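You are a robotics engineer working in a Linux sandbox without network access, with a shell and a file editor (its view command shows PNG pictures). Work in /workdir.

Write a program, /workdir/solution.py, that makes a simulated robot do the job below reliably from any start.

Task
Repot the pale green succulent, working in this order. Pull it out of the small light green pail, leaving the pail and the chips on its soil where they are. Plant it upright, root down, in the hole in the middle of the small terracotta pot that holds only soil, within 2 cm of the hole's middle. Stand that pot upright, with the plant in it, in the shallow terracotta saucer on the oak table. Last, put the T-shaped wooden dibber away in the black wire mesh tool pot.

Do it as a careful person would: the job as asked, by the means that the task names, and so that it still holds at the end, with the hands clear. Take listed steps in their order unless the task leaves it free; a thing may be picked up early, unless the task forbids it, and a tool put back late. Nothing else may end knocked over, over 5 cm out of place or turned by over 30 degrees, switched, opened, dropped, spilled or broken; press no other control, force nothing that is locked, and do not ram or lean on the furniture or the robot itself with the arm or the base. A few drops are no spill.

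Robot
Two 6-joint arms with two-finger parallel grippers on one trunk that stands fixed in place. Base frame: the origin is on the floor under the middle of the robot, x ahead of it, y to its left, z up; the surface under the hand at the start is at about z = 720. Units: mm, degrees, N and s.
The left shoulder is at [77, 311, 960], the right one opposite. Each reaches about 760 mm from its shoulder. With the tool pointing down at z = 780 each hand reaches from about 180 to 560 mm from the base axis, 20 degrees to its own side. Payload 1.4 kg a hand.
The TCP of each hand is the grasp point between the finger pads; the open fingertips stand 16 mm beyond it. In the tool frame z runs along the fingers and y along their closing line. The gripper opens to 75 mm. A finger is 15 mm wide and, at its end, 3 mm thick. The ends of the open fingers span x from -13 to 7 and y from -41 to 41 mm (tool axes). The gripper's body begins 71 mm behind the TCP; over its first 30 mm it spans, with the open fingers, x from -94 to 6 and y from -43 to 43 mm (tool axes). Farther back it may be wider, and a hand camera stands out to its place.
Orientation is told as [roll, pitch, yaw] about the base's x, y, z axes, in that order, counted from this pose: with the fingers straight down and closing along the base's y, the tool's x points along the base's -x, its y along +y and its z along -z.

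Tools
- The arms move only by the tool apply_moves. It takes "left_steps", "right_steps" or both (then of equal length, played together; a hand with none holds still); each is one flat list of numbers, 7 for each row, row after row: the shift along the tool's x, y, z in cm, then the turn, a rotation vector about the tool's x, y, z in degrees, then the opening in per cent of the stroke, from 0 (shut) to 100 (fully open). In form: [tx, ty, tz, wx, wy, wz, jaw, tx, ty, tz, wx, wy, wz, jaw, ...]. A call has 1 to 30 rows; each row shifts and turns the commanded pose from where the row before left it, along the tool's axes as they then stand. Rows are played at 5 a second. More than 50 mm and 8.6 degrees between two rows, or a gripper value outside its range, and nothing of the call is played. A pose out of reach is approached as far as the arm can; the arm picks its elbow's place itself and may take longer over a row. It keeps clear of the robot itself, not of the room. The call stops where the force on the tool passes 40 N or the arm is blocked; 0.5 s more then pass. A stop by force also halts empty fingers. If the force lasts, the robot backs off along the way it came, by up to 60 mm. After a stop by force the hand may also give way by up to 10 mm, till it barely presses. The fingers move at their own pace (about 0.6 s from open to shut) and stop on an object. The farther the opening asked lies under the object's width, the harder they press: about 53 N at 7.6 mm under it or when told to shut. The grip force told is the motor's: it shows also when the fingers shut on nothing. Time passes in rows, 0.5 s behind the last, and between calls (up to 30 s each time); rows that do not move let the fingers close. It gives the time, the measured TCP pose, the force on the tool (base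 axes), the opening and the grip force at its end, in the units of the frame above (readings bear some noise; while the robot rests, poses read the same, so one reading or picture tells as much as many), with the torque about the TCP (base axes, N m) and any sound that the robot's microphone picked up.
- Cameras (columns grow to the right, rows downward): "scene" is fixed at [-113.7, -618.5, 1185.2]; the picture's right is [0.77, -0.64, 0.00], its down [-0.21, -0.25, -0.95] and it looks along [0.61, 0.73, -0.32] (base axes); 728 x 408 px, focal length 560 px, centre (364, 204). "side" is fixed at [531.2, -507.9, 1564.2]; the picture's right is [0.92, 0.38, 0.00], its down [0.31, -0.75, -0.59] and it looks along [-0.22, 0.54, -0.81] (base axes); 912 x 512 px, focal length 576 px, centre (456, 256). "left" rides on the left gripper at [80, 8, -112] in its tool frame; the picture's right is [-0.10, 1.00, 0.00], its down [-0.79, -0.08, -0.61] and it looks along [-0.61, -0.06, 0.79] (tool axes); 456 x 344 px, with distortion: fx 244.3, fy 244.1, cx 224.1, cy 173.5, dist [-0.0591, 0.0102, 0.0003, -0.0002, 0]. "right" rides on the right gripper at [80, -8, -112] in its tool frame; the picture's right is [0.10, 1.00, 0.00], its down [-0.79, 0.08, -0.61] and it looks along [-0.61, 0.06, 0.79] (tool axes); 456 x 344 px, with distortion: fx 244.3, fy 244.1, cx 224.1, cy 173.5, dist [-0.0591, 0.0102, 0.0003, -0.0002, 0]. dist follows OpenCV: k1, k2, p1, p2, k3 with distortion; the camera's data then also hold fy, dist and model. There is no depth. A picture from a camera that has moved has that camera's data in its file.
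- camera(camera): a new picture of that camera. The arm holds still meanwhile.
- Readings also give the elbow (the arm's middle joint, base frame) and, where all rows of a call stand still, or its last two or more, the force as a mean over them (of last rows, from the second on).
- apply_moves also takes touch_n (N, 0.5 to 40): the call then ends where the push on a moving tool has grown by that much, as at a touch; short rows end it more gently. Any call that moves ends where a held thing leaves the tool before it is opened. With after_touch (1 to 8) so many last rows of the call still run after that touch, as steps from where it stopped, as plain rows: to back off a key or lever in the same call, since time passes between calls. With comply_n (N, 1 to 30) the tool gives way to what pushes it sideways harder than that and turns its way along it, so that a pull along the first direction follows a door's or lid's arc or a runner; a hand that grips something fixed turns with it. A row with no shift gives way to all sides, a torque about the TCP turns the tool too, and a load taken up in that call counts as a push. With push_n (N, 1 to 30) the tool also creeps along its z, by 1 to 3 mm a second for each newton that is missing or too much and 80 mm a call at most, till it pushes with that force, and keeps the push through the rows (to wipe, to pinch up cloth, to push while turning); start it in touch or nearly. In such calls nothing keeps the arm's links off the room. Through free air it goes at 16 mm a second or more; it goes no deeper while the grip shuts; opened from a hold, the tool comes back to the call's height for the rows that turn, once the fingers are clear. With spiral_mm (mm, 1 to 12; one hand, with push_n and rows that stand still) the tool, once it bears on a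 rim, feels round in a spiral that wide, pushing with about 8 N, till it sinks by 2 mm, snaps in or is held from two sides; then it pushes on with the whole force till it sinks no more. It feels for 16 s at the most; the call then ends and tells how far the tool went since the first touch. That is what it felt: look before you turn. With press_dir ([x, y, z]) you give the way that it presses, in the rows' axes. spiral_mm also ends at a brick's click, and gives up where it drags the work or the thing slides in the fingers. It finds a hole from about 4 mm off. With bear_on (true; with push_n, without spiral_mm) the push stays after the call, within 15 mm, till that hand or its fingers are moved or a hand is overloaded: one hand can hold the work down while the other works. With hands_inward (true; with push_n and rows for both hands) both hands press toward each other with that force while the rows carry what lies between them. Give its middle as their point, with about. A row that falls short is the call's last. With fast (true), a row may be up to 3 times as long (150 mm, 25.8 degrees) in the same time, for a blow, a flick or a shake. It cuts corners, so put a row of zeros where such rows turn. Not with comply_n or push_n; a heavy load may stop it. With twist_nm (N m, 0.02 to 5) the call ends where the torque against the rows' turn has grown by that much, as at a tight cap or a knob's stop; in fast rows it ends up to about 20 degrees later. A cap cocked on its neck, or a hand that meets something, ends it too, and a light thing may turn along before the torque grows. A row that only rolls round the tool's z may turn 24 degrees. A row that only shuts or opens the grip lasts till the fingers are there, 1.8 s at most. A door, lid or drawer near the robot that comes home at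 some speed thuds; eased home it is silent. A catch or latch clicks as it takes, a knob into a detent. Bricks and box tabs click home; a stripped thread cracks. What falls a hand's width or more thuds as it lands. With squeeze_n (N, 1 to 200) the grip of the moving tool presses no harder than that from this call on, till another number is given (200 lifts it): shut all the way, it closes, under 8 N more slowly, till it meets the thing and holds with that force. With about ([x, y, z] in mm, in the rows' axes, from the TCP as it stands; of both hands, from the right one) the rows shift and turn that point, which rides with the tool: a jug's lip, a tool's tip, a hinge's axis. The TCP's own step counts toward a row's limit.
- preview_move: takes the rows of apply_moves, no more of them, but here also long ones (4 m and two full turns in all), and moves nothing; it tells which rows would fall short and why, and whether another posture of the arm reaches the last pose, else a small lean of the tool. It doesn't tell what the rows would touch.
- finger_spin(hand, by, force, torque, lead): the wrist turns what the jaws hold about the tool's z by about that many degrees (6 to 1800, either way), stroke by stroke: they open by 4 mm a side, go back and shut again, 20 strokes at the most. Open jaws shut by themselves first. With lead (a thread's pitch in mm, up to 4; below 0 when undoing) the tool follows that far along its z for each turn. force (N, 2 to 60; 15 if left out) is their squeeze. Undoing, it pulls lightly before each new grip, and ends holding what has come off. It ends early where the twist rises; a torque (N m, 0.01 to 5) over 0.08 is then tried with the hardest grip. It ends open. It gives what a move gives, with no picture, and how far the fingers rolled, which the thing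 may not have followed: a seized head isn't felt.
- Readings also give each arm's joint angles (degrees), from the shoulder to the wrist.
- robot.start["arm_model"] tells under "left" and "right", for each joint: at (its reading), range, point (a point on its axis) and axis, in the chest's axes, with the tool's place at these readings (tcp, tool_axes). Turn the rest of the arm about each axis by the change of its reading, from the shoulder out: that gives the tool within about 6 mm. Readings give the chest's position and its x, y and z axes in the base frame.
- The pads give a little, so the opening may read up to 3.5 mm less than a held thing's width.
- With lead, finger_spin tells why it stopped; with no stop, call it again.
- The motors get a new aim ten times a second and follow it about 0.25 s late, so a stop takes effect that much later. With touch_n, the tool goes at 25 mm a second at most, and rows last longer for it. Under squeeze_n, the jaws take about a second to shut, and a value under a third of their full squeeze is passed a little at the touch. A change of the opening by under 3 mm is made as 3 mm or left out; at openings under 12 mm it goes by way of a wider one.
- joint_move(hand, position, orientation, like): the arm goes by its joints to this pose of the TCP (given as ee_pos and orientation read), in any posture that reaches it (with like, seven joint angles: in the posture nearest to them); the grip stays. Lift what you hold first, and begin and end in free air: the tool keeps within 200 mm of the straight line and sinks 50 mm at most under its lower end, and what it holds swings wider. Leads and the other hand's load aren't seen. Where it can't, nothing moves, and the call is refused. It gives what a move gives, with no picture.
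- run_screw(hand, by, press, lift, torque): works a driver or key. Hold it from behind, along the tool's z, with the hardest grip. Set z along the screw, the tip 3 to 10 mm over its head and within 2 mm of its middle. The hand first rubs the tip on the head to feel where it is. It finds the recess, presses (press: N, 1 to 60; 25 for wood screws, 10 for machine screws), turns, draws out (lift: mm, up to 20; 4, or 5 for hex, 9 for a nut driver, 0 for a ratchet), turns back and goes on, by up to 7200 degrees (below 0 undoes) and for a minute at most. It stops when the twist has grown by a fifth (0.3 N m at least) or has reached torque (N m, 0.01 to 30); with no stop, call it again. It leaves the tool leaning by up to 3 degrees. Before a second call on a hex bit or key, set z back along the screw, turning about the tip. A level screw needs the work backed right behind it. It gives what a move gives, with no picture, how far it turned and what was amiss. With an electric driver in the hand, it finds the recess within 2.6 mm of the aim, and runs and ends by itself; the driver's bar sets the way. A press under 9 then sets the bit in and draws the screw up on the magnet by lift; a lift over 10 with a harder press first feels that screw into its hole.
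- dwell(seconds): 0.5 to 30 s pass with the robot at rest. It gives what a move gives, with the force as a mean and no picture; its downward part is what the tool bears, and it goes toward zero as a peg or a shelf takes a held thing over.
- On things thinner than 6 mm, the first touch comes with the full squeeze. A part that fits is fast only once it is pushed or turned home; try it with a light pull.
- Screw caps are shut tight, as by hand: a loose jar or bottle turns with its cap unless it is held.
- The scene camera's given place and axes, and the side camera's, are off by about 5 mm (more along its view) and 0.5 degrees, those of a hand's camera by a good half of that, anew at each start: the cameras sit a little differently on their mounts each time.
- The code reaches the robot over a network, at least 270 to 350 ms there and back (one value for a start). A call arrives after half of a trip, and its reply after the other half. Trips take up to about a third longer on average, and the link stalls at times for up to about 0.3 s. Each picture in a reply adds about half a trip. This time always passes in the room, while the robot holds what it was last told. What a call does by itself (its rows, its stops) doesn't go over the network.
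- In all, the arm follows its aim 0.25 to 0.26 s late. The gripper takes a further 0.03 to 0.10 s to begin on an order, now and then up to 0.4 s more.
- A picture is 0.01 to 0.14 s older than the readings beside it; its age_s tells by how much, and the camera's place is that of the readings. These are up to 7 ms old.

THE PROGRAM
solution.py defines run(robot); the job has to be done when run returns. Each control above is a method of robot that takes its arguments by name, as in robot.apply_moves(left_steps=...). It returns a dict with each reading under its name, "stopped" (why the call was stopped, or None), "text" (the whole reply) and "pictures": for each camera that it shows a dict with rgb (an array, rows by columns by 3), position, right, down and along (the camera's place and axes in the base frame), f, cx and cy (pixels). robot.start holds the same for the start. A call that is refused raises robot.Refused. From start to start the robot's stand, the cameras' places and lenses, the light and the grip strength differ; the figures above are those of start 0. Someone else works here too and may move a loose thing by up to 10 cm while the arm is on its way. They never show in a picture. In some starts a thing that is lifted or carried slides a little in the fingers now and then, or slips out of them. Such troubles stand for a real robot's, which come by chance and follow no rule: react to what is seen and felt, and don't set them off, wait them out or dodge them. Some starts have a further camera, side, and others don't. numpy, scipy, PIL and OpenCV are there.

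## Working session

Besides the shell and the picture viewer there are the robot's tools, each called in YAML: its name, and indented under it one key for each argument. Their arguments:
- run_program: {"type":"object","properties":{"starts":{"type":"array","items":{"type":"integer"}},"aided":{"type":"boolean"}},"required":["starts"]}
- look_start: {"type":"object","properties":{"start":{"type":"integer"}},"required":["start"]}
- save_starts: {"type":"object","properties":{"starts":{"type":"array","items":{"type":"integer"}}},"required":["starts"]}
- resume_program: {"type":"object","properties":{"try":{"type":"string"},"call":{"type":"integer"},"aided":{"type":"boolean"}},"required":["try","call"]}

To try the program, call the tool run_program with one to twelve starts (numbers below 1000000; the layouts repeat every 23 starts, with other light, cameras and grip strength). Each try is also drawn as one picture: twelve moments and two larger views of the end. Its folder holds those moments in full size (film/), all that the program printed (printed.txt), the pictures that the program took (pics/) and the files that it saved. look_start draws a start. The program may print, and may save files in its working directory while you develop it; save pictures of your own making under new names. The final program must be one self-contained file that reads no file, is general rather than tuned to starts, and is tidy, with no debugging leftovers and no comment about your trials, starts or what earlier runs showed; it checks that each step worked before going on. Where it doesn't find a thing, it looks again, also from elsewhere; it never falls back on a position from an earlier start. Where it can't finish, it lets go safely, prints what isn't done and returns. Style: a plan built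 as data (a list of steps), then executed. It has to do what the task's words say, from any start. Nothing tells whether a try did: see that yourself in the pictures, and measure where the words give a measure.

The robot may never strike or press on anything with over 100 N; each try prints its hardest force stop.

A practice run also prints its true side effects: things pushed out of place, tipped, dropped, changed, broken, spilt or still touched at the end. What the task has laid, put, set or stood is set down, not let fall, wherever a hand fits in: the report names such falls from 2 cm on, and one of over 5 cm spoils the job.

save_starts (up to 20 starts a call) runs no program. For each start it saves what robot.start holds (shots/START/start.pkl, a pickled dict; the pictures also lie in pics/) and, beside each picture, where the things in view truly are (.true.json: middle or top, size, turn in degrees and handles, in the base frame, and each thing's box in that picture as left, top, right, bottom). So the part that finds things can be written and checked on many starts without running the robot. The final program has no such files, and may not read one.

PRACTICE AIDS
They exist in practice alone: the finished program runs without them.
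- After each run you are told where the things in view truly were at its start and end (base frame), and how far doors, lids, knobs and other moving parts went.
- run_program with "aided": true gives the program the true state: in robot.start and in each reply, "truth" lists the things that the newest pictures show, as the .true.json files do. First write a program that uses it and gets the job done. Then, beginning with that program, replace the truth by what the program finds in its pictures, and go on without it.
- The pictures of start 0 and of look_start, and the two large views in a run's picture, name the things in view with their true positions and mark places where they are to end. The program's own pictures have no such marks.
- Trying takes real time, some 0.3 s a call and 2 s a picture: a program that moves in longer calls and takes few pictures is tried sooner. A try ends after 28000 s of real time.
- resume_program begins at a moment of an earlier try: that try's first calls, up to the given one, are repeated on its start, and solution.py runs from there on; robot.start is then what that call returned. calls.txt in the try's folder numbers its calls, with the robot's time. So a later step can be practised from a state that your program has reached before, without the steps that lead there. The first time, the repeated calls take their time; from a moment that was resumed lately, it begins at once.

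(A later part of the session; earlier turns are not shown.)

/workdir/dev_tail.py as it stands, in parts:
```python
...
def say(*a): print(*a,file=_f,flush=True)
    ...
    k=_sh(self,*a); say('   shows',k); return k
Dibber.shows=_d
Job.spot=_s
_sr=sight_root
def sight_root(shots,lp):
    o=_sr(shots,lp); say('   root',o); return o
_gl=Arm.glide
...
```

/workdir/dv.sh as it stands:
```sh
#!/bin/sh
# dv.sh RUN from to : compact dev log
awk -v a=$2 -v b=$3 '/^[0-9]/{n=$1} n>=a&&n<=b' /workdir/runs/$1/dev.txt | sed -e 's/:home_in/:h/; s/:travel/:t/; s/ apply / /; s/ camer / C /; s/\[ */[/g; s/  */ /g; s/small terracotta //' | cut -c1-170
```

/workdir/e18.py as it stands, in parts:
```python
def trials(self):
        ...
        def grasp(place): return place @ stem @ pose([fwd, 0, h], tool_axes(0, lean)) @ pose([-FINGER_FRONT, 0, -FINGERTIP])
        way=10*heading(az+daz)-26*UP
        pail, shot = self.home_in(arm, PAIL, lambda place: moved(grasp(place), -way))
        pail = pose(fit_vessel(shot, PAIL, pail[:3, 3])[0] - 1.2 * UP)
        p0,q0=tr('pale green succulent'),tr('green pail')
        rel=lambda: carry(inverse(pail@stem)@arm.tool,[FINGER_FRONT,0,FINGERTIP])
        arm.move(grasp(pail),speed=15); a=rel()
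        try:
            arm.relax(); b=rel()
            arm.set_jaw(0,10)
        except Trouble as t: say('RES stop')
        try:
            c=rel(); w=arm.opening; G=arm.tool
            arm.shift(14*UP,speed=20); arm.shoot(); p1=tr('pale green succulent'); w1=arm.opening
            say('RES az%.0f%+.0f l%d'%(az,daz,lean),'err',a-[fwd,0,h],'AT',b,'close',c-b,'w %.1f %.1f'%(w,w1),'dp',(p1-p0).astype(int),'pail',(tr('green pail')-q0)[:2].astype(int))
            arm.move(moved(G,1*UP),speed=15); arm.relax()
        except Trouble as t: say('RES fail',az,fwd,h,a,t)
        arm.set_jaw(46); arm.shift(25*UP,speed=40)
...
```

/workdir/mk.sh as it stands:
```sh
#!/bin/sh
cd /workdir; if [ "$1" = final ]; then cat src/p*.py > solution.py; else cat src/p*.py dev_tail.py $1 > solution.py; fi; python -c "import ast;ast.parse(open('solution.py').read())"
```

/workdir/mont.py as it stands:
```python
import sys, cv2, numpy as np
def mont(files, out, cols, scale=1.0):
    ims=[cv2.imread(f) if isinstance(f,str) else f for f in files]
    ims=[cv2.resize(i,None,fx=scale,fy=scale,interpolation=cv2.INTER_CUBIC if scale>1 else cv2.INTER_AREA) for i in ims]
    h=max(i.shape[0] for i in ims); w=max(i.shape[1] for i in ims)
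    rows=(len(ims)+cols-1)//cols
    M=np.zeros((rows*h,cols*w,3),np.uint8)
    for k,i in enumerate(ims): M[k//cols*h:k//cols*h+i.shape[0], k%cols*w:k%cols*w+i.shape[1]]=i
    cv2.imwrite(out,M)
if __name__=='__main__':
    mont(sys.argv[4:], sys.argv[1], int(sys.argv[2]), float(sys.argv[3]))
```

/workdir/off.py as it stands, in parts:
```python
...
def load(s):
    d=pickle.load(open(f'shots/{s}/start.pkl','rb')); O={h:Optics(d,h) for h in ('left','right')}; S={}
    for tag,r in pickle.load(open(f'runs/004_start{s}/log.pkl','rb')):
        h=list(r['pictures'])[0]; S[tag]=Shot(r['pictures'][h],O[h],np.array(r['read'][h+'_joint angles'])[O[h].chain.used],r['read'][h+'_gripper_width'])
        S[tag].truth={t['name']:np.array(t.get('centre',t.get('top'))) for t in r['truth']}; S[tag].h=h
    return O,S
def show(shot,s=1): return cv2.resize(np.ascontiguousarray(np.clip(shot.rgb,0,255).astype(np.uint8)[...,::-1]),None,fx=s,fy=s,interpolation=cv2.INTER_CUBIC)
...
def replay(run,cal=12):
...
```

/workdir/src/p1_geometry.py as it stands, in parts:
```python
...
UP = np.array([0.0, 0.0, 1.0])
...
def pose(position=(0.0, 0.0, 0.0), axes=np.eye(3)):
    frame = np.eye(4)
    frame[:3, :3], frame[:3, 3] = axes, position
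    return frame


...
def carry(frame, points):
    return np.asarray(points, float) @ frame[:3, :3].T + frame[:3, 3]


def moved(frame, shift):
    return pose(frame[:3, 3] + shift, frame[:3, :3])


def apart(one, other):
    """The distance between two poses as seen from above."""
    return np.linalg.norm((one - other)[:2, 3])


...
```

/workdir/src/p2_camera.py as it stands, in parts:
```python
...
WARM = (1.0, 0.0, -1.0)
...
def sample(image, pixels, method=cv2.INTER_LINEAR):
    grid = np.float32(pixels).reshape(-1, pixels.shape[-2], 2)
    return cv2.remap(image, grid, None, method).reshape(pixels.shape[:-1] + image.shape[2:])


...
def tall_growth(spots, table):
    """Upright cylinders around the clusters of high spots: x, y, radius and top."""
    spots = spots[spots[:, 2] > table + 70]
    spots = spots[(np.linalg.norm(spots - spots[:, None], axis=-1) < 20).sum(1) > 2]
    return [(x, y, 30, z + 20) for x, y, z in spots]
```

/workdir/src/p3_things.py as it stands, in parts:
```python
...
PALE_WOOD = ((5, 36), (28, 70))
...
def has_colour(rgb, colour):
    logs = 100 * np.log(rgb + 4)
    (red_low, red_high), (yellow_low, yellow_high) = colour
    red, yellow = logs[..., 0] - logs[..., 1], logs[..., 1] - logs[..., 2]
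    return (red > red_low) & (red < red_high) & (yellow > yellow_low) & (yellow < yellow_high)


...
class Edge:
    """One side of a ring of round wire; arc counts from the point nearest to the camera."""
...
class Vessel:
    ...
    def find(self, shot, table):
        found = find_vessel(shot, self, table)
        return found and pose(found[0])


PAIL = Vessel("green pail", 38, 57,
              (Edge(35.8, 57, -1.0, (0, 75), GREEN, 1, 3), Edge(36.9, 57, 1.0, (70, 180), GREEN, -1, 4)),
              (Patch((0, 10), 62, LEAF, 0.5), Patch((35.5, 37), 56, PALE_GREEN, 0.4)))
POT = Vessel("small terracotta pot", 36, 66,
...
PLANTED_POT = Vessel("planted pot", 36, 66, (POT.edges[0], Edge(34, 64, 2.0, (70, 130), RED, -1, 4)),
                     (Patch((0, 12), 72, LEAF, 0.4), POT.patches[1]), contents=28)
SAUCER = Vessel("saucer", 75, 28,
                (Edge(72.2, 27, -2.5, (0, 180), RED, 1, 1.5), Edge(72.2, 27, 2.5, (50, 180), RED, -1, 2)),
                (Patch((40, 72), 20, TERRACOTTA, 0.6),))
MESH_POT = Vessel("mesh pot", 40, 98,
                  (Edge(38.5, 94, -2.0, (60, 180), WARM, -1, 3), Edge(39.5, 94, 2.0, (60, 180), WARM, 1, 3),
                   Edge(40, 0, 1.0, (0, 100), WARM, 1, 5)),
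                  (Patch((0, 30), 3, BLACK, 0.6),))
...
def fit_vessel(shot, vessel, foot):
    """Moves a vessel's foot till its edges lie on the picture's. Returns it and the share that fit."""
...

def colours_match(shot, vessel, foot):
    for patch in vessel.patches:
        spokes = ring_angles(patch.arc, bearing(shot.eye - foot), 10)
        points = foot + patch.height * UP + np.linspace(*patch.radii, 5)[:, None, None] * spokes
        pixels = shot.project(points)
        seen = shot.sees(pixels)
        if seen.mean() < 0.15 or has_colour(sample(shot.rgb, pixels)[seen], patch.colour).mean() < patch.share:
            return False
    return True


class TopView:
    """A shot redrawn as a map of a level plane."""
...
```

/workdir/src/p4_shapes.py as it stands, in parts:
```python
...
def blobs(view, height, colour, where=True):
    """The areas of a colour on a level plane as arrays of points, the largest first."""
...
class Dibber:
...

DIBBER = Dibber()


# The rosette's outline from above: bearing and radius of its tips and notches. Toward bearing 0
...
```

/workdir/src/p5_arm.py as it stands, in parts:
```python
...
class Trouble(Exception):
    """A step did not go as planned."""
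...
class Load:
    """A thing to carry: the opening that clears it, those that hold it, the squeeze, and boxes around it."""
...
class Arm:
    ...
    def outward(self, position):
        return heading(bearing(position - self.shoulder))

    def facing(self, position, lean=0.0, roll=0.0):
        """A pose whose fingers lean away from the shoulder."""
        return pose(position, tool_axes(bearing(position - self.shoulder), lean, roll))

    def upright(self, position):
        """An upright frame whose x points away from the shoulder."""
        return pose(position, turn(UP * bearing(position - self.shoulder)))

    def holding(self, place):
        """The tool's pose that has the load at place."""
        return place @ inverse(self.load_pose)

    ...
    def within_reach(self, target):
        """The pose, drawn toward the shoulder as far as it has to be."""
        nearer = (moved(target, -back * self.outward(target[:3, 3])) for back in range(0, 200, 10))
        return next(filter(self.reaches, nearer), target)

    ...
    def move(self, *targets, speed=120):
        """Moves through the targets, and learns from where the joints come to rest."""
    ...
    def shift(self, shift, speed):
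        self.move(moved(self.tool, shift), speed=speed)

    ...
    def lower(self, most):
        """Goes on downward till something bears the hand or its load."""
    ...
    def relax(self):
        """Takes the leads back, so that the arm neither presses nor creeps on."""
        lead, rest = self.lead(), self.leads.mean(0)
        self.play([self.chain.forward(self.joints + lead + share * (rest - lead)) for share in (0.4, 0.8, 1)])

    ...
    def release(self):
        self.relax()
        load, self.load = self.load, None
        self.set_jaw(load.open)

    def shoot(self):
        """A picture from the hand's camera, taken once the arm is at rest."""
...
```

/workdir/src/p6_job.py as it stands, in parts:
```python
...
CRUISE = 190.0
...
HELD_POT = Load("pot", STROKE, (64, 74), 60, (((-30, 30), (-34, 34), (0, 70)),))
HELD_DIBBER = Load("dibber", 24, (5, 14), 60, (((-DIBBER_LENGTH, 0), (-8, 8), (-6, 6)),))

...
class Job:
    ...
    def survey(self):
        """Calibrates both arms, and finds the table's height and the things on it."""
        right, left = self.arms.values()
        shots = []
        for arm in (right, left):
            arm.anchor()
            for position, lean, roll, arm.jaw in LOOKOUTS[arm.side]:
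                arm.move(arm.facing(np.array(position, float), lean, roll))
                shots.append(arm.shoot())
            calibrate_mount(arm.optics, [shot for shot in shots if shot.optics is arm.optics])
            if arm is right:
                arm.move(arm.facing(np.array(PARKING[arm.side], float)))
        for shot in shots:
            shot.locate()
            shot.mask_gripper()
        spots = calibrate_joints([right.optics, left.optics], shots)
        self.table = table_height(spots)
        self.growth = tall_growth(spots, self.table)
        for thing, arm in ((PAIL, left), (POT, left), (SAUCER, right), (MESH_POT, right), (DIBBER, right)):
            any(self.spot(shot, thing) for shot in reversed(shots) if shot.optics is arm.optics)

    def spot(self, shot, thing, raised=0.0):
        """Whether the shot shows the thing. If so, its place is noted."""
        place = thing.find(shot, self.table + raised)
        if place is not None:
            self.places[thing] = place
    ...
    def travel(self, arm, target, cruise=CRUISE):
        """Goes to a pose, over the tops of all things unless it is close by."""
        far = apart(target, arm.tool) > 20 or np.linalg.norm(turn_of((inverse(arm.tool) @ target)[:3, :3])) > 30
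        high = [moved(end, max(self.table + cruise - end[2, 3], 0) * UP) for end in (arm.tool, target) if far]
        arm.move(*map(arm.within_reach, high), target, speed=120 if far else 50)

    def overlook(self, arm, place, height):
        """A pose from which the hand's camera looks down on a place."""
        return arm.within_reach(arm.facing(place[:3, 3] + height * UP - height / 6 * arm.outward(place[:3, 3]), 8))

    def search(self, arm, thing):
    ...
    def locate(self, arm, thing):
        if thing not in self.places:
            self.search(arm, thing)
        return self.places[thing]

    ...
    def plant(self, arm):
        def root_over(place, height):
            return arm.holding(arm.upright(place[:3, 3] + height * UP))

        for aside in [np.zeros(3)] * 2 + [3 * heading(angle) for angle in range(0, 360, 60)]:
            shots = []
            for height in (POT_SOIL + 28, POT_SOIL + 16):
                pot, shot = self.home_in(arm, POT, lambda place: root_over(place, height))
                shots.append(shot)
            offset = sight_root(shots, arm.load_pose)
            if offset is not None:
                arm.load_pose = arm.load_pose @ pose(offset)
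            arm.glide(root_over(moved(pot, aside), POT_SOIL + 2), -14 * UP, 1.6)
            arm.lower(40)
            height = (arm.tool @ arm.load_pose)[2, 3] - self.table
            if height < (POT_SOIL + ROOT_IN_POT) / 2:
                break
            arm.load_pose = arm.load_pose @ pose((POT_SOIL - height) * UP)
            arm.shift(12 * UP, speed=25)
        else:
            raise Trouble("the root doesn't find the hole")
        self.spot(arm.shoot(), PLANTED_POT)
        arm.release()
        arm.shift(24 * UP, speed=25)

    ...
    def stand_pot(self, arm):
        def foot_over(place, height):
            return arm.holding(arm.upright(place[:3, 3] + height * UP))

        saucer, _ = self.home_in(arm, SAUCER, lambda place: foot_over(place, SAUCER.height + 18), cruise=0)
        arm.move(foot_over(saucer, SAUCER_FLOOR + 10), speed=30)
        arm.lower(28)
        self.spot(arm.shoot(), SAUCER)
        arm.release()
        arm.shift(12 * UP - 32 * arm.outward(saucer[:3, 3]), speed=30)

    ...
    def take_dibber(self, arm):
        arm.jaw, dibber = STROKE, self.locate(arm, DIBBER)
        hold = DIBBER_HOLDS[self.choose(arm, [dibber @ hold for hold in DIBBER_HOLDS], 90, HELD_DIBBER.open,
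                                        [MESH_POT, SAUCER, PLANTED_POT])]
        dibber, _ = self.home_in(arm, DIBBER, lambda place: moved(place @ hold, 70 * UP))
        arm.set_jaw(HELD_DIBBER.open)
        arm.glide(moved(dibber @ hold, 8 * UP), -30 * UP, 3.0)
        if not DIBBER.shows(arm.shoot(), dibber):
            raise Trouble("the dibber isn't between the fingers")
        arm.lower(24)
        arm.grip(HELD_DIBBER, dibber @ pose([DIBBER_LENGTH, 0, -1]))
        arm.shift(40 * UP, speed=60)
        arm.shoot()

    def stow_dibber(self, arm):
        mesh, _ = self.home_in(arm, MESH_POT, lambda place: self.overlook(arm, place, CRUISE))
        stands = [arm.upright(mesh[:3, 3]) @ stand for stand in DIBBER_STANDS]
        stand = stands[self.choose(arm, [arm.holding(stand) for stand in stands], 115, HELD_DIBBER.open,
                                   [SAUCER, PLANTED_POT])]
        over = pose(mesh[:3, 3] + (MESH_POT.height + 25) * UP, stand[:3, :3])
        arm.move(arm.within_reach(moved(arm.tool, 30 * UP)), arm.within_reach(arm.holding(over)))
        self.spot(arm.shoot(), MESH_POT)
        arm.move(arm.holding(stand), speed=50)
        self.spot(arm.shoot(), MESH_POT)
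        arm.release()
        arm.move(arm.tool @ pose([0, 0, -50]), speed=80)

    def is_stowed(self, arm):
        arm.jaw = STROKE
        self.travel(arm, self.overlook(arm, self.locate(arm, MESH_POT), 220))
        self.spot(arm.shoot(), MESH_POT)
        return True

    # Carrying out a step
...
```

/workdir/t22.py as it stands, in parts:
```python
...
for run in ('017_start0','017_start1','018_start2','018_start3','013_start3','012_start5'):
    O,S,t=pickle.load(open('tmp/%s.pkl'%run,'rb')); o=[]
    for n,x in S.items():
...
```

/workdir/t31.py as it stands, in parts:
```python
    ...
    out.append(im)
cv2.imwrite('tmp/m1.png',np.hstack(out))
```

run_program:
  starts: [0,1,6]
  aided: true

```text
start 0: the program ran to its end; ended at 118 s after 59 calls; force stops 0; side effects: none; picture: runs/031_start0/film.png
truly, at the start (base frame, mm): green pail middle [550.0, 200.0, 752.0], turned -90.0 degrees; pale green succulent middle [547.0, 200.0, 773.0], turned -90.0 degrees; planting hole in the small terracotta pot top [400.0, 0.0, 749.0], turned -90.0 degrees; small terracotta pot middle [400.0, 0.0, 753.0], turned -90.0 degrees; plant saucer middle [340.0, -160.0, 734.0], turned -90.0 degrees; wooden dibber middle [480.0, -127.0, 726.0], turned -90.0 degrees; wire mesh tool pot middle [570.0, -200.0, 769.0], turned -90.0 degrees; white planted pot middle [527.0, 108.0, 784.0], turned -90.0 degrees; round terracotta planter middle [623.0, 17.0, 795.0], turned -90.0 degrees
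truly, at the end (base frame, mm): green pail middle [549.0, 199.0, 752.0], turned -89.0 degrees; pale green succulent middle [400.0, -4.0, 780.0], turned -157.0 degrees; planting hole in the small terracotta pot top [400.0, 0.0, 749.0], turned -90.0 degrees; small terracotta pot middle [400.0, 0.0, 753.0], turned -90.0 degrees; plant saucer middle [340.0, -160.0, 734.0], turned -90.0 degrees; wooden dibber middle [480.0, -127.0, 726.0], turned -90.0 degrees; wire mesh tool pot middle [570.0, -200.0, 769.0], turned -90.0 degrees; leaf brush middle [495.0, -360.0, 725.0], turned -87.0 degrees; bare-root green succulent middle [547.0, -399.0, 727.0], turned -85.0 degrees; coir tuft middle [563.0, 223.0, 771.0], turned 172.0 degrees; white planted pot middle [527.0, 108.0, 784.0], turned -90.0 degrees; red-edged succulent middle [636.0, 203.0, 809.0], turned -90.0 degrees
Setback: there is no way in for the right hand.
Setback: there is no way in for the right hand.
Setback: there is no way in for the right hand.
Setback: there is no way in for the right hand.
Setback: there is no way in for the right hand.
Setback: there is no way in for the right hand.
Setback: there is no way in for the right hand.
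Setback: there is no way in for the right hand.
Not done: stand the pot in the saucer; put the dibber into the mesh pot.

start 1: the program ran to its end; ended at 235 s after 114 calls; force stops 0; side effects: none; picture: runs/031_start1/film.png
truly, at the start (base frame, mm): green pail middle [500.0, 150.0, 752.0], turned -90.0 degrees; pale green succulent middle [497.0, 149.0, 773.0], turned -90.0 degrees; planting hole in the small terracotta pot top [350.0, -50.0, 749.0], turned -90.0 degrees; small terracotta pot middle [350.0, -50.0, 753.0], turned -90.0 degrees; plant saucer middle [290.0, -210.0, 734.0], turned -90.0 degrees; wooden dibber middle [430.0, -177.0, 726.0], turned -90.0 degrees; wire mesh tool pot middle [520.0, -250.0, 769.0], turned -90.0 degrees; white planted pot middle [477.0, 58.0, 784.0], turned -90.0 degrees; round terracotta planter middle [573.0, -33.0, 795.0], turned -90.0 degrees; dry leaf middle [589.0, -160.0, 722.0], turned -54.0 degrees; coir tuft middle [515.0, 174.0, 771.0], turned 173.0 degrees; leaf brush middle [445.0, -410.0, 725.0], turned -87.0 degrees; pebble middle [551.0, 180.0, 801.0], turned -119.0 degrees; pebble middle [584.0, 199.0, 800.0], turned -168.0 degrees
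truly, at the end (base frame, mm): green pail middle [498.0, 149.0, 752.0], turned -87.0 degrees; pale green succulent middle [283.0, -216.0, 788.0], turned 174.0 degrees; planting hole in the small terracotta pot top [285.0, -212.0, 757.0], turned -117.0 degrees; small terracotta pot middle [285.0, -212.0, 761.0], turned -117.0 degrees; plant saucer middle [290.0, -210.0, 734.0], turned -90.0 degrees; wooden dibber middle [524.0, -249.0, 781.0], turned -3.0 degrees; wire mesh tool pot middle [520.0, -250.0, 769.0], turned -90.0 degrees; leaf brush middle [445.0, -410.0, 725.0], turned -87.0 degrees; bare-root green succulent middle [496.0, -449.0, 727.0], turned -85.0 degrees; coir tuft middle [511.0, 174.0, 771.0], turned 176.0 degrees; pebble middle [551.0, 180.0, 801.0], turned -119.0 degrees; pebble middle [584.0, 199.0, 800.0], turned -168.0 degrees; red-edged succulent middle [586.0, 153.0, 809.0], turned -90.0 degrees; leaf cutting middle [479.0, -550.0, 723.0], turned -73.0 degrees; white planted pot middle [477.0, 58.0, 784.0], turned -90.0 degrees; frilled terracotta pot middle [591.0, 152.0, 767.0], turned -90.0 degrees
The job is done.

start 6: the program ran to its end; ended at 454 s after 273 calls; force stops 0; side effects: none; picture: runs/031_start6/film.png
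truly, at the start (base frame, mm): green pail middle [550.0, 200.0, 752.0], turned -90.0 degrees; pale green succulent middle [547.0, 200.0, 773.0], turned -90.0 degrees; planting hole in the small terracotta pot top [400.0, 0.0, 749.0], turned -90.0 degrees; small terracotta pot middle [400.0, 0.0, 753.0], turned -90.0 degrees; plant saucer middle [340.0, -160.0, 734.0], turned -90.0 degrees; wooden dibber middle [480.0, -127.0, 726.0], turned -90.0 degrees; wire mesh tool pot middle [570.0, -200.0, 769.0], turned -90.0 degrees; white planted pot middle [527.0, 108.0, 784.0], turned -90.0 degrees; round terracotta planter middle [623.0, 17.0, 795.0], turned -90.0 degrees
truly, at the end (base frame, mm): green pail middle [548.0, 199.0, 752.0], turned -90.0 degrees; pale green succulent middle [334.0, -165.0, 788.0], turned -170.0 degrees; planting hole in the small terracotta pot top [334.0, -161.0, 757.0], turned -105.0 degrees; small terracotta pot middle [334.0, -161.0, 761.0], turned -105.0 degrees; plant saucer middle [340.0, -160.0, 734.0], turned -90.0 degrees; wooden dibber middle [495.0, -125.0, 726.0], turned -91.0 degrees; wire mesh tool pot middle [570.0, -200.0, 769.0], turned -90.0 degrees; leaf brush middle [495.0, -360.0, 725.0], turned -87.0 degrees; bare-root green succulent middle [547.0, -399.0, 727.0], turned -85.0 degrees; leaf cutting middle [529.0, -500.0, 723.0], turned -73.0 degrees; white planted pot middle [527.0, 108.0, 784.0], turned -90.0 degrees; red-edged succulent middle [636.0, 203.0, 809.0], turned -90.0 degrees; leaf cutting middle [565.0, -536.0, 723.0], turned 7.0 degrees
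Setback: the mesh pot can't be made out from close by.
Setback: the mesh pot can't be made out from close by.
Setback: the mesh pot can't be made out from close by.
Setback: the mesh pot can't be made out from close by.
Setback: the mesh pot can't be made out from close by.
Setback: the mesh pot can't be made out from close by.
Setback: the mesh pot can't be made out from close by.
Setback: the mesh pot can't be made out from close by.
Not done: put the dibber into the mesh pot.
```

```bash
cd /workdir && ./dv.sh 031_start1 58 200 | grep -v "_g \|lower" ; echo; ./dv.sh 031_start6 86 125 | grep -v "_g \|lower"
```

```text
58 park:t:move l t117 [280.4 331.4 1000.2] w75.0 f[-3 0 -2]
 choose 0 room 38
59 take_pot:h:t:move r t122 [318.3 -72.4 825.8] w75.0 f[1 0 2]
60 take_pot:h:shoot C r
 spot planted pot [347.5 -49.7 722. ]
61 take_pot:h:t:move r t124 [320. -75.2 781.8] w75.0 f[-1 1 1]
62 take_pot:h:shoot C r
 spot planted pot [350.3 -50.7 722. ]
 glide to [348.1 -52.7 782. ]
65 take_pot:shoot C r plant(351,-53,780,0,-166.0) pot(352,-49,753,0,-97.0)
 spot planted pot [349.6 -48.3 722. ]
66 take_pot:grip r t133 [349. -52.2 782.5] w75.0 f[0 0 0]
67 take_pot:grip r t135 [349. -52. 782.5] w70.7 f[-1 2 1]
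68 take_pot:grip r t136 [349. -52. 782.5] w70.7 f[-1 1 0]
69 take_pot:move r t138 [346.9 -58.2 823.7] w70.7 f[-1 1 -5]
70 stand_pot:h:t:move r t141 [279.3 -213.3 828.2] w70.7 f[3 2 -2]
71 stand_pot:h:shoot C r plant(281,-216,825,1,175.0) pot(283,-212,799,1,-116.0)
 spot saucer [287.6 -209. 722. ]
72 stand_pot:move r t144 [281.7 -213.9 796.7] w70.7 f[0 0 -1]
76 stand_pot:shoot C r plant(284,-216,788,1,175.0) pot(285,-212,761,1,-117.0)
 spot saucer [287.9 -209.6 722. ]
77 stand_pot:release r t151 [281.4 -212.7 790.7] w70.7 f[-1 -1 1]
78 stand_pot:release r t153 [281.5 -212.8 790.7] w75.0 f[0 0 1]
79 stand_pot:shift r t155 [254.5 -224.2 802.8] w75.0 f[4 1 -1]
80 stands_in_saucer:t:move r t159 [258.9 -221.9 913.4] w75.0 f[-1 -1 -2]
81 stands_in_saucer:shoot C r plant(283,-216,788,0,174.0) pot(285,-212,761,0,-117.0)
 spot saucer [285.4 -209.3 722. ]
 spot planted pot [281.9 -210.9 730. ]
 choose 1 room 19
82 take_dibber:h:t:move r t166 [422.6 -210.1 808.7] w75.0 f[1 0 2]
83 take_dibber:h:t:move r t168 [422.5 -210.1 808.7] w75.0 f[-1 -1 2]
84 take_dibber:h:shoot C r
 spot dibber [430.7 -238.5 729. ]
85 take_dibber:set_jaw r t170 [422.1 -209.9 807.6] w24.3 f[-1 1 2]
 glide to [427.4 -208.9 745.9]
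94 take_dibber:shoot C r
 shows True
98 take_dibber:grip r t198 [426.3 -209.1 739. ] w24.3 f[-2 0 0]
99 take_dibber:grip r t200 [427.9 -208.8 739.7] w8.0 f[0 0 0]
100 take_dibber:grip r t201 [427.9 -208.8 739.7] w8.0 f[0 0 0]
101 take_dibber:shift r t203 [427.8 -207.9 779.8] w8.0 f[-2 0 -1]
102 take_dibber:shoot C r dib(432,-177,766,1,-90.0)
103 stow_dibber:h:t:move r t210 [481. -251.6 913.3] w8.0 f[-4 -2 -1]
104 stow_dibber:h:shoot C r dib(461,-255,883,38,6.0)
 spot mesh pot [517.2 -247.4 722. ]
 choose 0 room 65
105 stow_dibber:move r t216 [544.6 -246.5 941.9] w8.0 f[3 0 0]
106 stow_dibber:shoot C r dib(546,-241,907,70,5.0)
 spot mesh pot None
107 stow_dibber:move r t220 [519.4 -249.3 830.7] w8.0 f[0 0 2]
108 stow_dibber:shoot C r dib(521,-243,797,70,4.0)
 spot mesh pot None
109 stow_dibber:release r t222 [519.2 -249.3 830.8] w8.0 f[3 1 -2]
110 stow_dibber:release r t223 [519.5 -248.7 830.8] w24.0 f[2 1 1]
111 stow_dibber:move r t225 [487.3 -266.2 864.1] w24.0 f[4 1 -1]
112 is_stowed:t:move r t230 [479.2 -251.9 942.3] w74.6 f[2 0 1]
113 is_stowed:shoot C r dib(524,-249,781,55,-3.0)
 spot mesh pot [516.8 -247.6 722. ]
114 park:t:move r t234 [278.1 -329.1 1001.9] w74.6 f[-1 2 -2]

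86 stands_in_saucer:t:move r t168 [307.8 -173.7 911.4] w74.9 f[-1 0 -2]
87 stands_in_saucer:shoot C r plant(334,-165,788,0,-170.0) pot(334,-161,761,0,-105.0)
 spot saucer [336.2 -159.6 720.1]
 spot planted pot [332.3 -160.1 728.1]
 choose 1 room 20
88 take_dibber:h:t:move r t176 [473.8 -160.6 808.4] w74.9 f[0 0 3]
89 take_dibber:h:t:move r t177 [473.9 -161. 808.4] w74.9 f[0 -1 2]
90 take_dibber:h:shoot C r
 spot dibber [481. -190.4 727.1]
91 take_dibber:set_jaw r t180 [472.7 -160.9 806.3] w24.0 f[-2 0 1]
 glide to [477.6 -160.9 744. ]
94 take_dibber:shoot C r
 shows True
97 take_dibber:grip r t191 [481.7 -159.4 741.2] w24.0 f[-2 0 1]
98 take_dibber:grip r t194 [481.8 -159.7 741.2] w7.9 f[0 1 0]
99 take_dibber:grip r t195 [481.8 -159.7 741.3] w7.9 f[-1 0 -1]
100 take_dibber:shift r t197 [480.2 -159.6 778.1] w7.9 f[0 1 -3]
101 take_dibber:shoot C r dib(486,-127,762,2,-90.0)
102 stow_dibber:h:t:move r t204 [524.2 -207.6 909.9] w7.9 f[1 0 0]
103 stow_dibber:h:shoot C r dib(503,-213,878,36,11.0)
 spot mesh pot None
104 stow_dibber:h:search:t:move r t206 [517.8 -211.2 927.4] w7.9 f[6 2 1]
105 stow_dibber:h:search:shoot C r dib(498,-214,895,38,11.0)
 spot mesh pot None
106 stow_dibber:h:search:t:move r t209 [482.7 -134.4 926.8] w7.9 f[4 1 1]
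107 stow_dibber:h:search:shoot C r dib(465,-143,894,38,22.0)
 spot mesh pot [568.9 -198.2 720.1]
108 stow_dibber:h:t:move r t213 [531.6 -205.8 913.1] w7.9 f[3 2 3]
109 stow_dibber:h:shoot C r dib(509,-209,879,37,11.0)
 spot mesh pot None
110 stow_dibber:h:search:t:move r t215 [516.6 -208.3 921. ] w7.9 f[-5 -1 -5]
111 stow_dibber:h:search:shoot C r dib(498,-211,891,37,11.0)
112 stow_dibber:h:search:shoot r t217 [518.5 -207.9 923.3] w7.9 f[-3 0 -3]
113 stow_dibber:h:search:shoot C r
 spot mesh pot None
114 stow_dibber:h:search:t:move r t220 [483.4 -132.8 929.5] w7.9 f[7 3 1]
115 stow_dibber:h:search:shoot C r dib(465,-141,896,38,22.0)
 spot mesh pot [568.7 -198.6 720.1]
116 stow_dibber:h:t:move r t223 [529. -206.3 913.5] w7.9 f[0 0 1]
117 stow_dibber:h:shoot C r dib(508,-209,881,37,11.0)
 spot mesh pot None
118 stow_dibber:h:search:t:move r t226 [519.5 -209.1 928.3] w7.9 f[3 0 -1]
119 stow_dibber:h:search:shoot C r dib(500,-212,895,38,12.0)
 spot mesh pot None
120 stow_dibber:h:search:t:move r t229 [484.1 -133.5 928.9] w7.9 f[1 0 -1]
121 stow_dibber:h:search:shoot C r dib(466,-141,896,38,21.0)
 spot mesh pot [569.1 -198.5 720.1]
 TROUBLE the mesh pot can't be made out from close by
122 stow_dibber:h:t:move r t232 [526.6 -207.6 909.4] w7.9 f[1 0 1]
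123 stow_dibber:h:shoot C r dib(505,-211,877,37,11.0)
 spot mesh pot None
124 stow_dibber:h:search:t:move r t234 [519.7 -208.3 928.5] w7.9 f[13 3 2]
125 stow_dibber:h:search:shoot C r dib(500,-213,896,38,11.0)
 spot mesh pot None
```

```bash
cd /workdir && rm -f tmp/m1.png; python - <<'E'
from off import *
out=[]
for run,ns in (('031_start1',(94,102,104,106,108,113)),('031_start6',(94,103,107))):
    f='tmp/%s.pkl'%run; pickle.dump(replay(run),open(f,'wb')); O,S,t=pickle.load(open(f,'rb'))
    for n in ns:
        im=show(S[n]); cv2.putText(im,'%s %d'%(run,n),(5,15),0,.5,(0,255,255)); out.append(im)
mont(out,'tmp/m1.png',3)
E
```

```text
(no output)
```

View /workdir/tmp/m1.png

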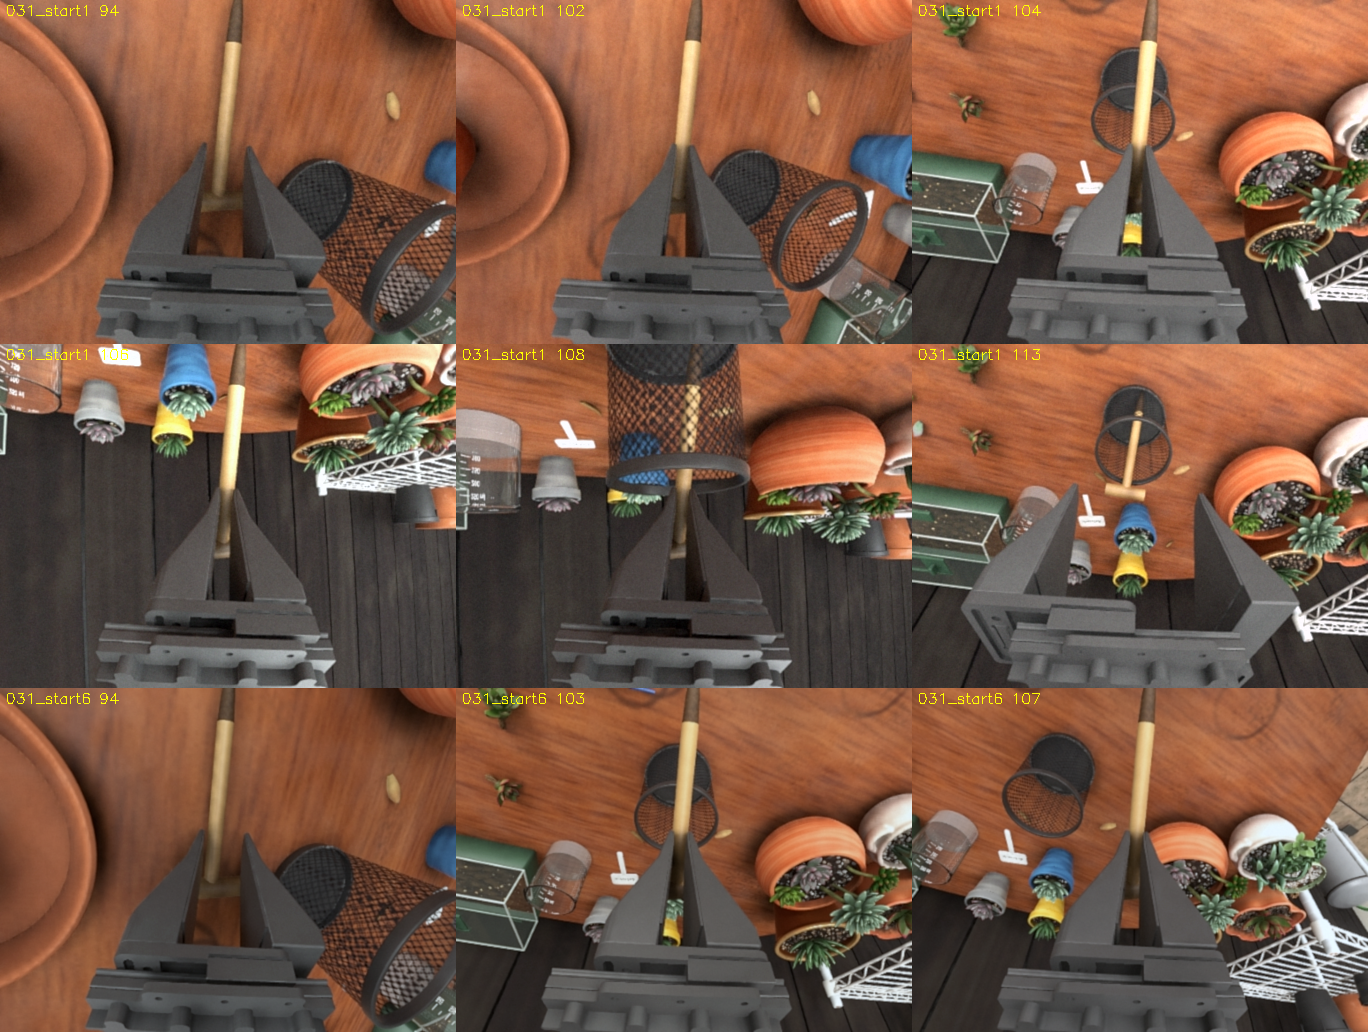

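```bash
cd /workdir && grep -A1 "plant:shoot" runs/031_start*/dev.txt | grep -v "^--" | cut -c1-150 | grep -v "pull_plant" | head -12; python - <<'E'
def sub(f,a,b):
    s=open(f).read(); assert s.count(a)==1,(f,a,s.count(a)); open(f,'w').write(s.replace(a,b))
f='src/p6_job.py'
sub(f,'''        self.growth = tall_growth(spots, self.table)
''','')
sub(f,'''if shot.optics is arm.optics)

    def spot''','''if shot.optics is arm.optics)
        for place in self.places.values():
            spots = spots[np.linalg.norm(spots[:, :2] - place[:2, 3], axis=1) > 55]
        self.growth = tall_growth(spots, self.table)

    def spot''')
sub(f,'''    def overlook(self, arm, place, height):
        """A pose from which the hand's camera looks down on a place."""
        return arm.within_reach(arm.facing(place[:3, 3] + height * UP - height / 6 * arm.outward(place[:3, 3]), 8))
''','''    def overlook(self, arm, place, height, aside=0.0):
        """A pose from which the hand's camera looks down on a place."""
        return arm.within_reach(arm.facing(carry(arm.upright(place[:3, 3]), [-height / 6, aside, height]), 8))
''')
sub(f,"lambda place: self.overlook(arm, place, CRUISE))","lambda place: self.overlook(arm, place, CRUISE + 10, aside=60))")
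sub(f,'''        arm.move(arm.within_reach(moved(arm.tool, 30 * UP)), arm.within_reach(arm.holding(over)))
        self.spot(arm.shoot(), MESH_POT)
        arm.move(arm.holding(stand), speed=50)
        self.spot(arm.shoot(), MESH_POT)
''','''        arm.move(arm.within_reach(moved(arm.tool, 20 * UP)), arm.within_reach(arm.holding(over)))
        arm.move(arm.holding(stand), speed=50)
        if MESH_POT.is_gone(arm.shoot(), mesh):
            arm.move(arm.within_reach(arm.holding(over)), speed=50)
            raise Trouble("the mesh pot isn't around the dibber")
''')
sub(f,'''        self.travel(arm, self.overlook(arm, self.locate(arm, MESH_POT), 220))
        self.spot(arm.shoot(), MESH_POT)
        return True
''','''        for aside in (0, 60, -60):
            self.travel(arm, self.overlook(arm, self.locate(arm, MESH_POT), 220, aside))
            shot = arm.shoot()
            self.spot(shot, MESH_POT)
            if DIBBER.stands_in(shot, MESH_POT, self.places[MESH_POT]):
                return True
        return False
''')
sub(f,'''        arm.shift(40 * UP, speed=60)
        arm.shoot()
''','''        arm.shift(40 * UP, speed=60)
''')
sub(f,'Load("dibber", 24,','Load("dibber", 27,')
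sub('src/p4_shapes.py','''

DIBBER = Dibber()''','''
    def stands_in(self, shot, vessel, place):
        """Whether the shot shows the shaft in the mouth of the vessel at place."""
        view = TopView(shot, place[:3, 3], vessel.radius, 0.5)
        mouth = np.linalg.norm(view.xy - place[:2, 3], axis=-1) < vessel.radius - 3
        found = blobs(view, place[2, 3] + vessel.height, PALE_WOOD, mouth)
        return bool(found) and len(found[0]) * view.cell ** 2 > 120


DIBBER = Dibber()''')
sub('src/p3_things.py','''        return found and pose(found[0])
''','''        return found and pose(found[0])

    def is_gone(self, shot, place):
        """Whether the shot shows other colours than the vessel's at its place."""
        return not colours_match(shot, self, place[:3, 3], if_hidden=True)
''')
sub('src/p3_things.py','''def colours_match(shot, vessel, foot):''','''def colours_match(shot, vessel, foot, if_hidden=False):''')
sub('src/p3_things.py','''        if seen.mean() < 0.15 or has_colour(sample(shot.rgb, pixels)[seen], patch.colour).mean() < patch.share:
            return False
''','''        if not (has_colour(sample(shot.rgb, pixels)[seen], patch.colour).mean() > patch.share
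                if seen.mean() > 0.15 else if_hidden):
            return False
''')
sub('dev_tail.py','''Dibber.shows=_d''','''Dibber.shows=_d
_si=Dibber.stands_in
def _d2(self,*a):
    k=_si(self,*a); say('   stands_in',k); return k
Dibber.stands_in=_d2''')
E
python - <<'E'
from off import *
O,S,t=pickle.load(open('tmp/031_start1.pkl','rb'))
M=pose([517,-247.5,722])
x=S[108]; print(MESH_POT.is_gone(x,M),MESH_POT.is_gone(x,moved(M,[0,40,0])),MESH_POT.is_gone(x,moved(M,[40,0,0])),MESH_POT.is_gone(x,moved(M,[0,-30,0])))
print([DIBBER.stands_in(S[n],MESH_POT,M) for n in (113,102,94,81,2,4)if n in S])
for n,x in S.items():
    if x.tag=='plant:shoot':
        P=pose([350,-50,722.]); print(n,[ (fit_vessel(x,PLANTED_POT,P[:3,3]+d)) for d in ([-3,0,0],[20,0,0],[0,20,0])])
E
```

```text
runs/031_start0/dev.txt:52 plant:shoot camer l plant(400,-4,780,1,-156.0)
runs/031_start0/dev.txt-   spot planted pot None
runs/031_start1/dev.txt:52 plant:shoot camer l plant(350,-55,780,3,-159.0) pot(350,-51,753,1,-90.0)
runs/031_start1/dev.txt-   spot planted pot None
runs/031_start6/dev.txt:57 plant:shoot camer l plant(403,-6,780,4,-155.0) pot(401,-1,754,3,-91.0)
runs/031_start6/dev.txt-   spot planted pot None
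False True False False
[True, False, False, False]
52 [(array([346.7, -48.8, 721.2]), np.float64(0.7903225806451613)), (array([370.0, -50.0, 722.0]), 0.0), (array([349.9, -31.3, 722.7]), 0.0)]
```

```bash
cd /workdir && python - <<'E'
from off import *
O,S,t=pickle.load(open('tmp/031_start1.pkl','rb'))
M=np.array([517,-247.5,722])
V=Vessel("mesh pot", 40, 98,(Edge(40, 94, 3.0, (0, 80), WARM, 1, 3), Edge(40, 94, -3.0, (0, 80), WARM, -1, 3)),())
for v in (MESH_POT,V): print([ (fit_vessel(S[108],v,M+d)) for d in ([0,0,0],[3,0,0],[20,0,0],[0,20,0],[40,0,0],[-30,0,0])])
print([ (fit_vessel(S[76],SAUCER,np.array([287.6,-209,722])+d)) for d in ([0,0,0],[3,0,0],[20,0,0],[0,20,0],[40,0,0],[-30,0,0])])
E
```

```text
[(array([526.7, -243.4, 720.2]), np.float64(0.13953488372093023)), (array([525.5, -244.3, 720.2]), np.float64(0.10843373493975904)), (array([541.1, -242.4, 718.6]), np.float64(0.12359550561797752)), (array([517.0, -227.5, 722.0]), 0.0), (array([561.3, -244.9, 722.0]), np.float64(0.13402061855670103)), (array([487.5, -250.2, 719.1]), np.float64(0.26373626373626374))]
[(array([540.5, -231.9, 713.2]), np.float64(0.359375)), (array([523.7, -248.5, 718.5]), np.float64(0.28125)), (array([548.1, -246.1, 719.7]), np.float64(0.26666666666666666)), (array([516.1, -227.8, 718.3]), np.float64(0.1875)), (array([557.8, -243.5, 717.2]), np.float64(0.32786885245901637)), (array([492.2, -249.4, 719.3]), np.float64(0.171875))]
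[(array([288.7, -208.8, 718.9]), np.float64(0.5754716981132075)), (array([289.6, -208.6, 719.4]), np.float64(0.6355140186915887)), (array([304.6, -207.5, 730.0]), np.float64(0.2755102040816326)), (array([287.6, -191.1, 722.2]), np.float64(0.30097087378640774)), (array([327.1, -207.3, 718.4]), np.float64(0.20652173913043478)), (array([256.0, -211.4, 722.8]), np.float64(0.2736842105263158))]
```

```bash
cd /workdir && python - <<'E'
def sub(f,a,b):
    s=open(f).read(); assert s.count(a)==1,(f,a,s.count(a)); open(f,'w').write(s.replace(a,b))
f='src/p6_job.py'
sub(f,'''        self.spot(arm.shoot(), PLANTED_POT)
        arm.release()
''','''        arm.relax()
        if fit_vessel(arm.shoot(), PLANTED_POT, pot[:3, 3])[1] < 0.3:
            raise Trouble("the pot isn't under the succulent")
        arm.release()
''')
sub(f,'''        self.spot(arm.shoot(), SAUCER)
        arm.release()
''','''        if self.spot(arm.shoot(), SAUCER) and apart(self.places[SAUCER], saucer) > 15:
            raise Trouble("the saucer isn't under the pot")
        arm.release()
''')
sub(f,'''            arm.lower(40)
            arm.release()''','''            arm.lower(40)
            arm.release()''')
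E
./mk.sh
```

```text
(no output)
```

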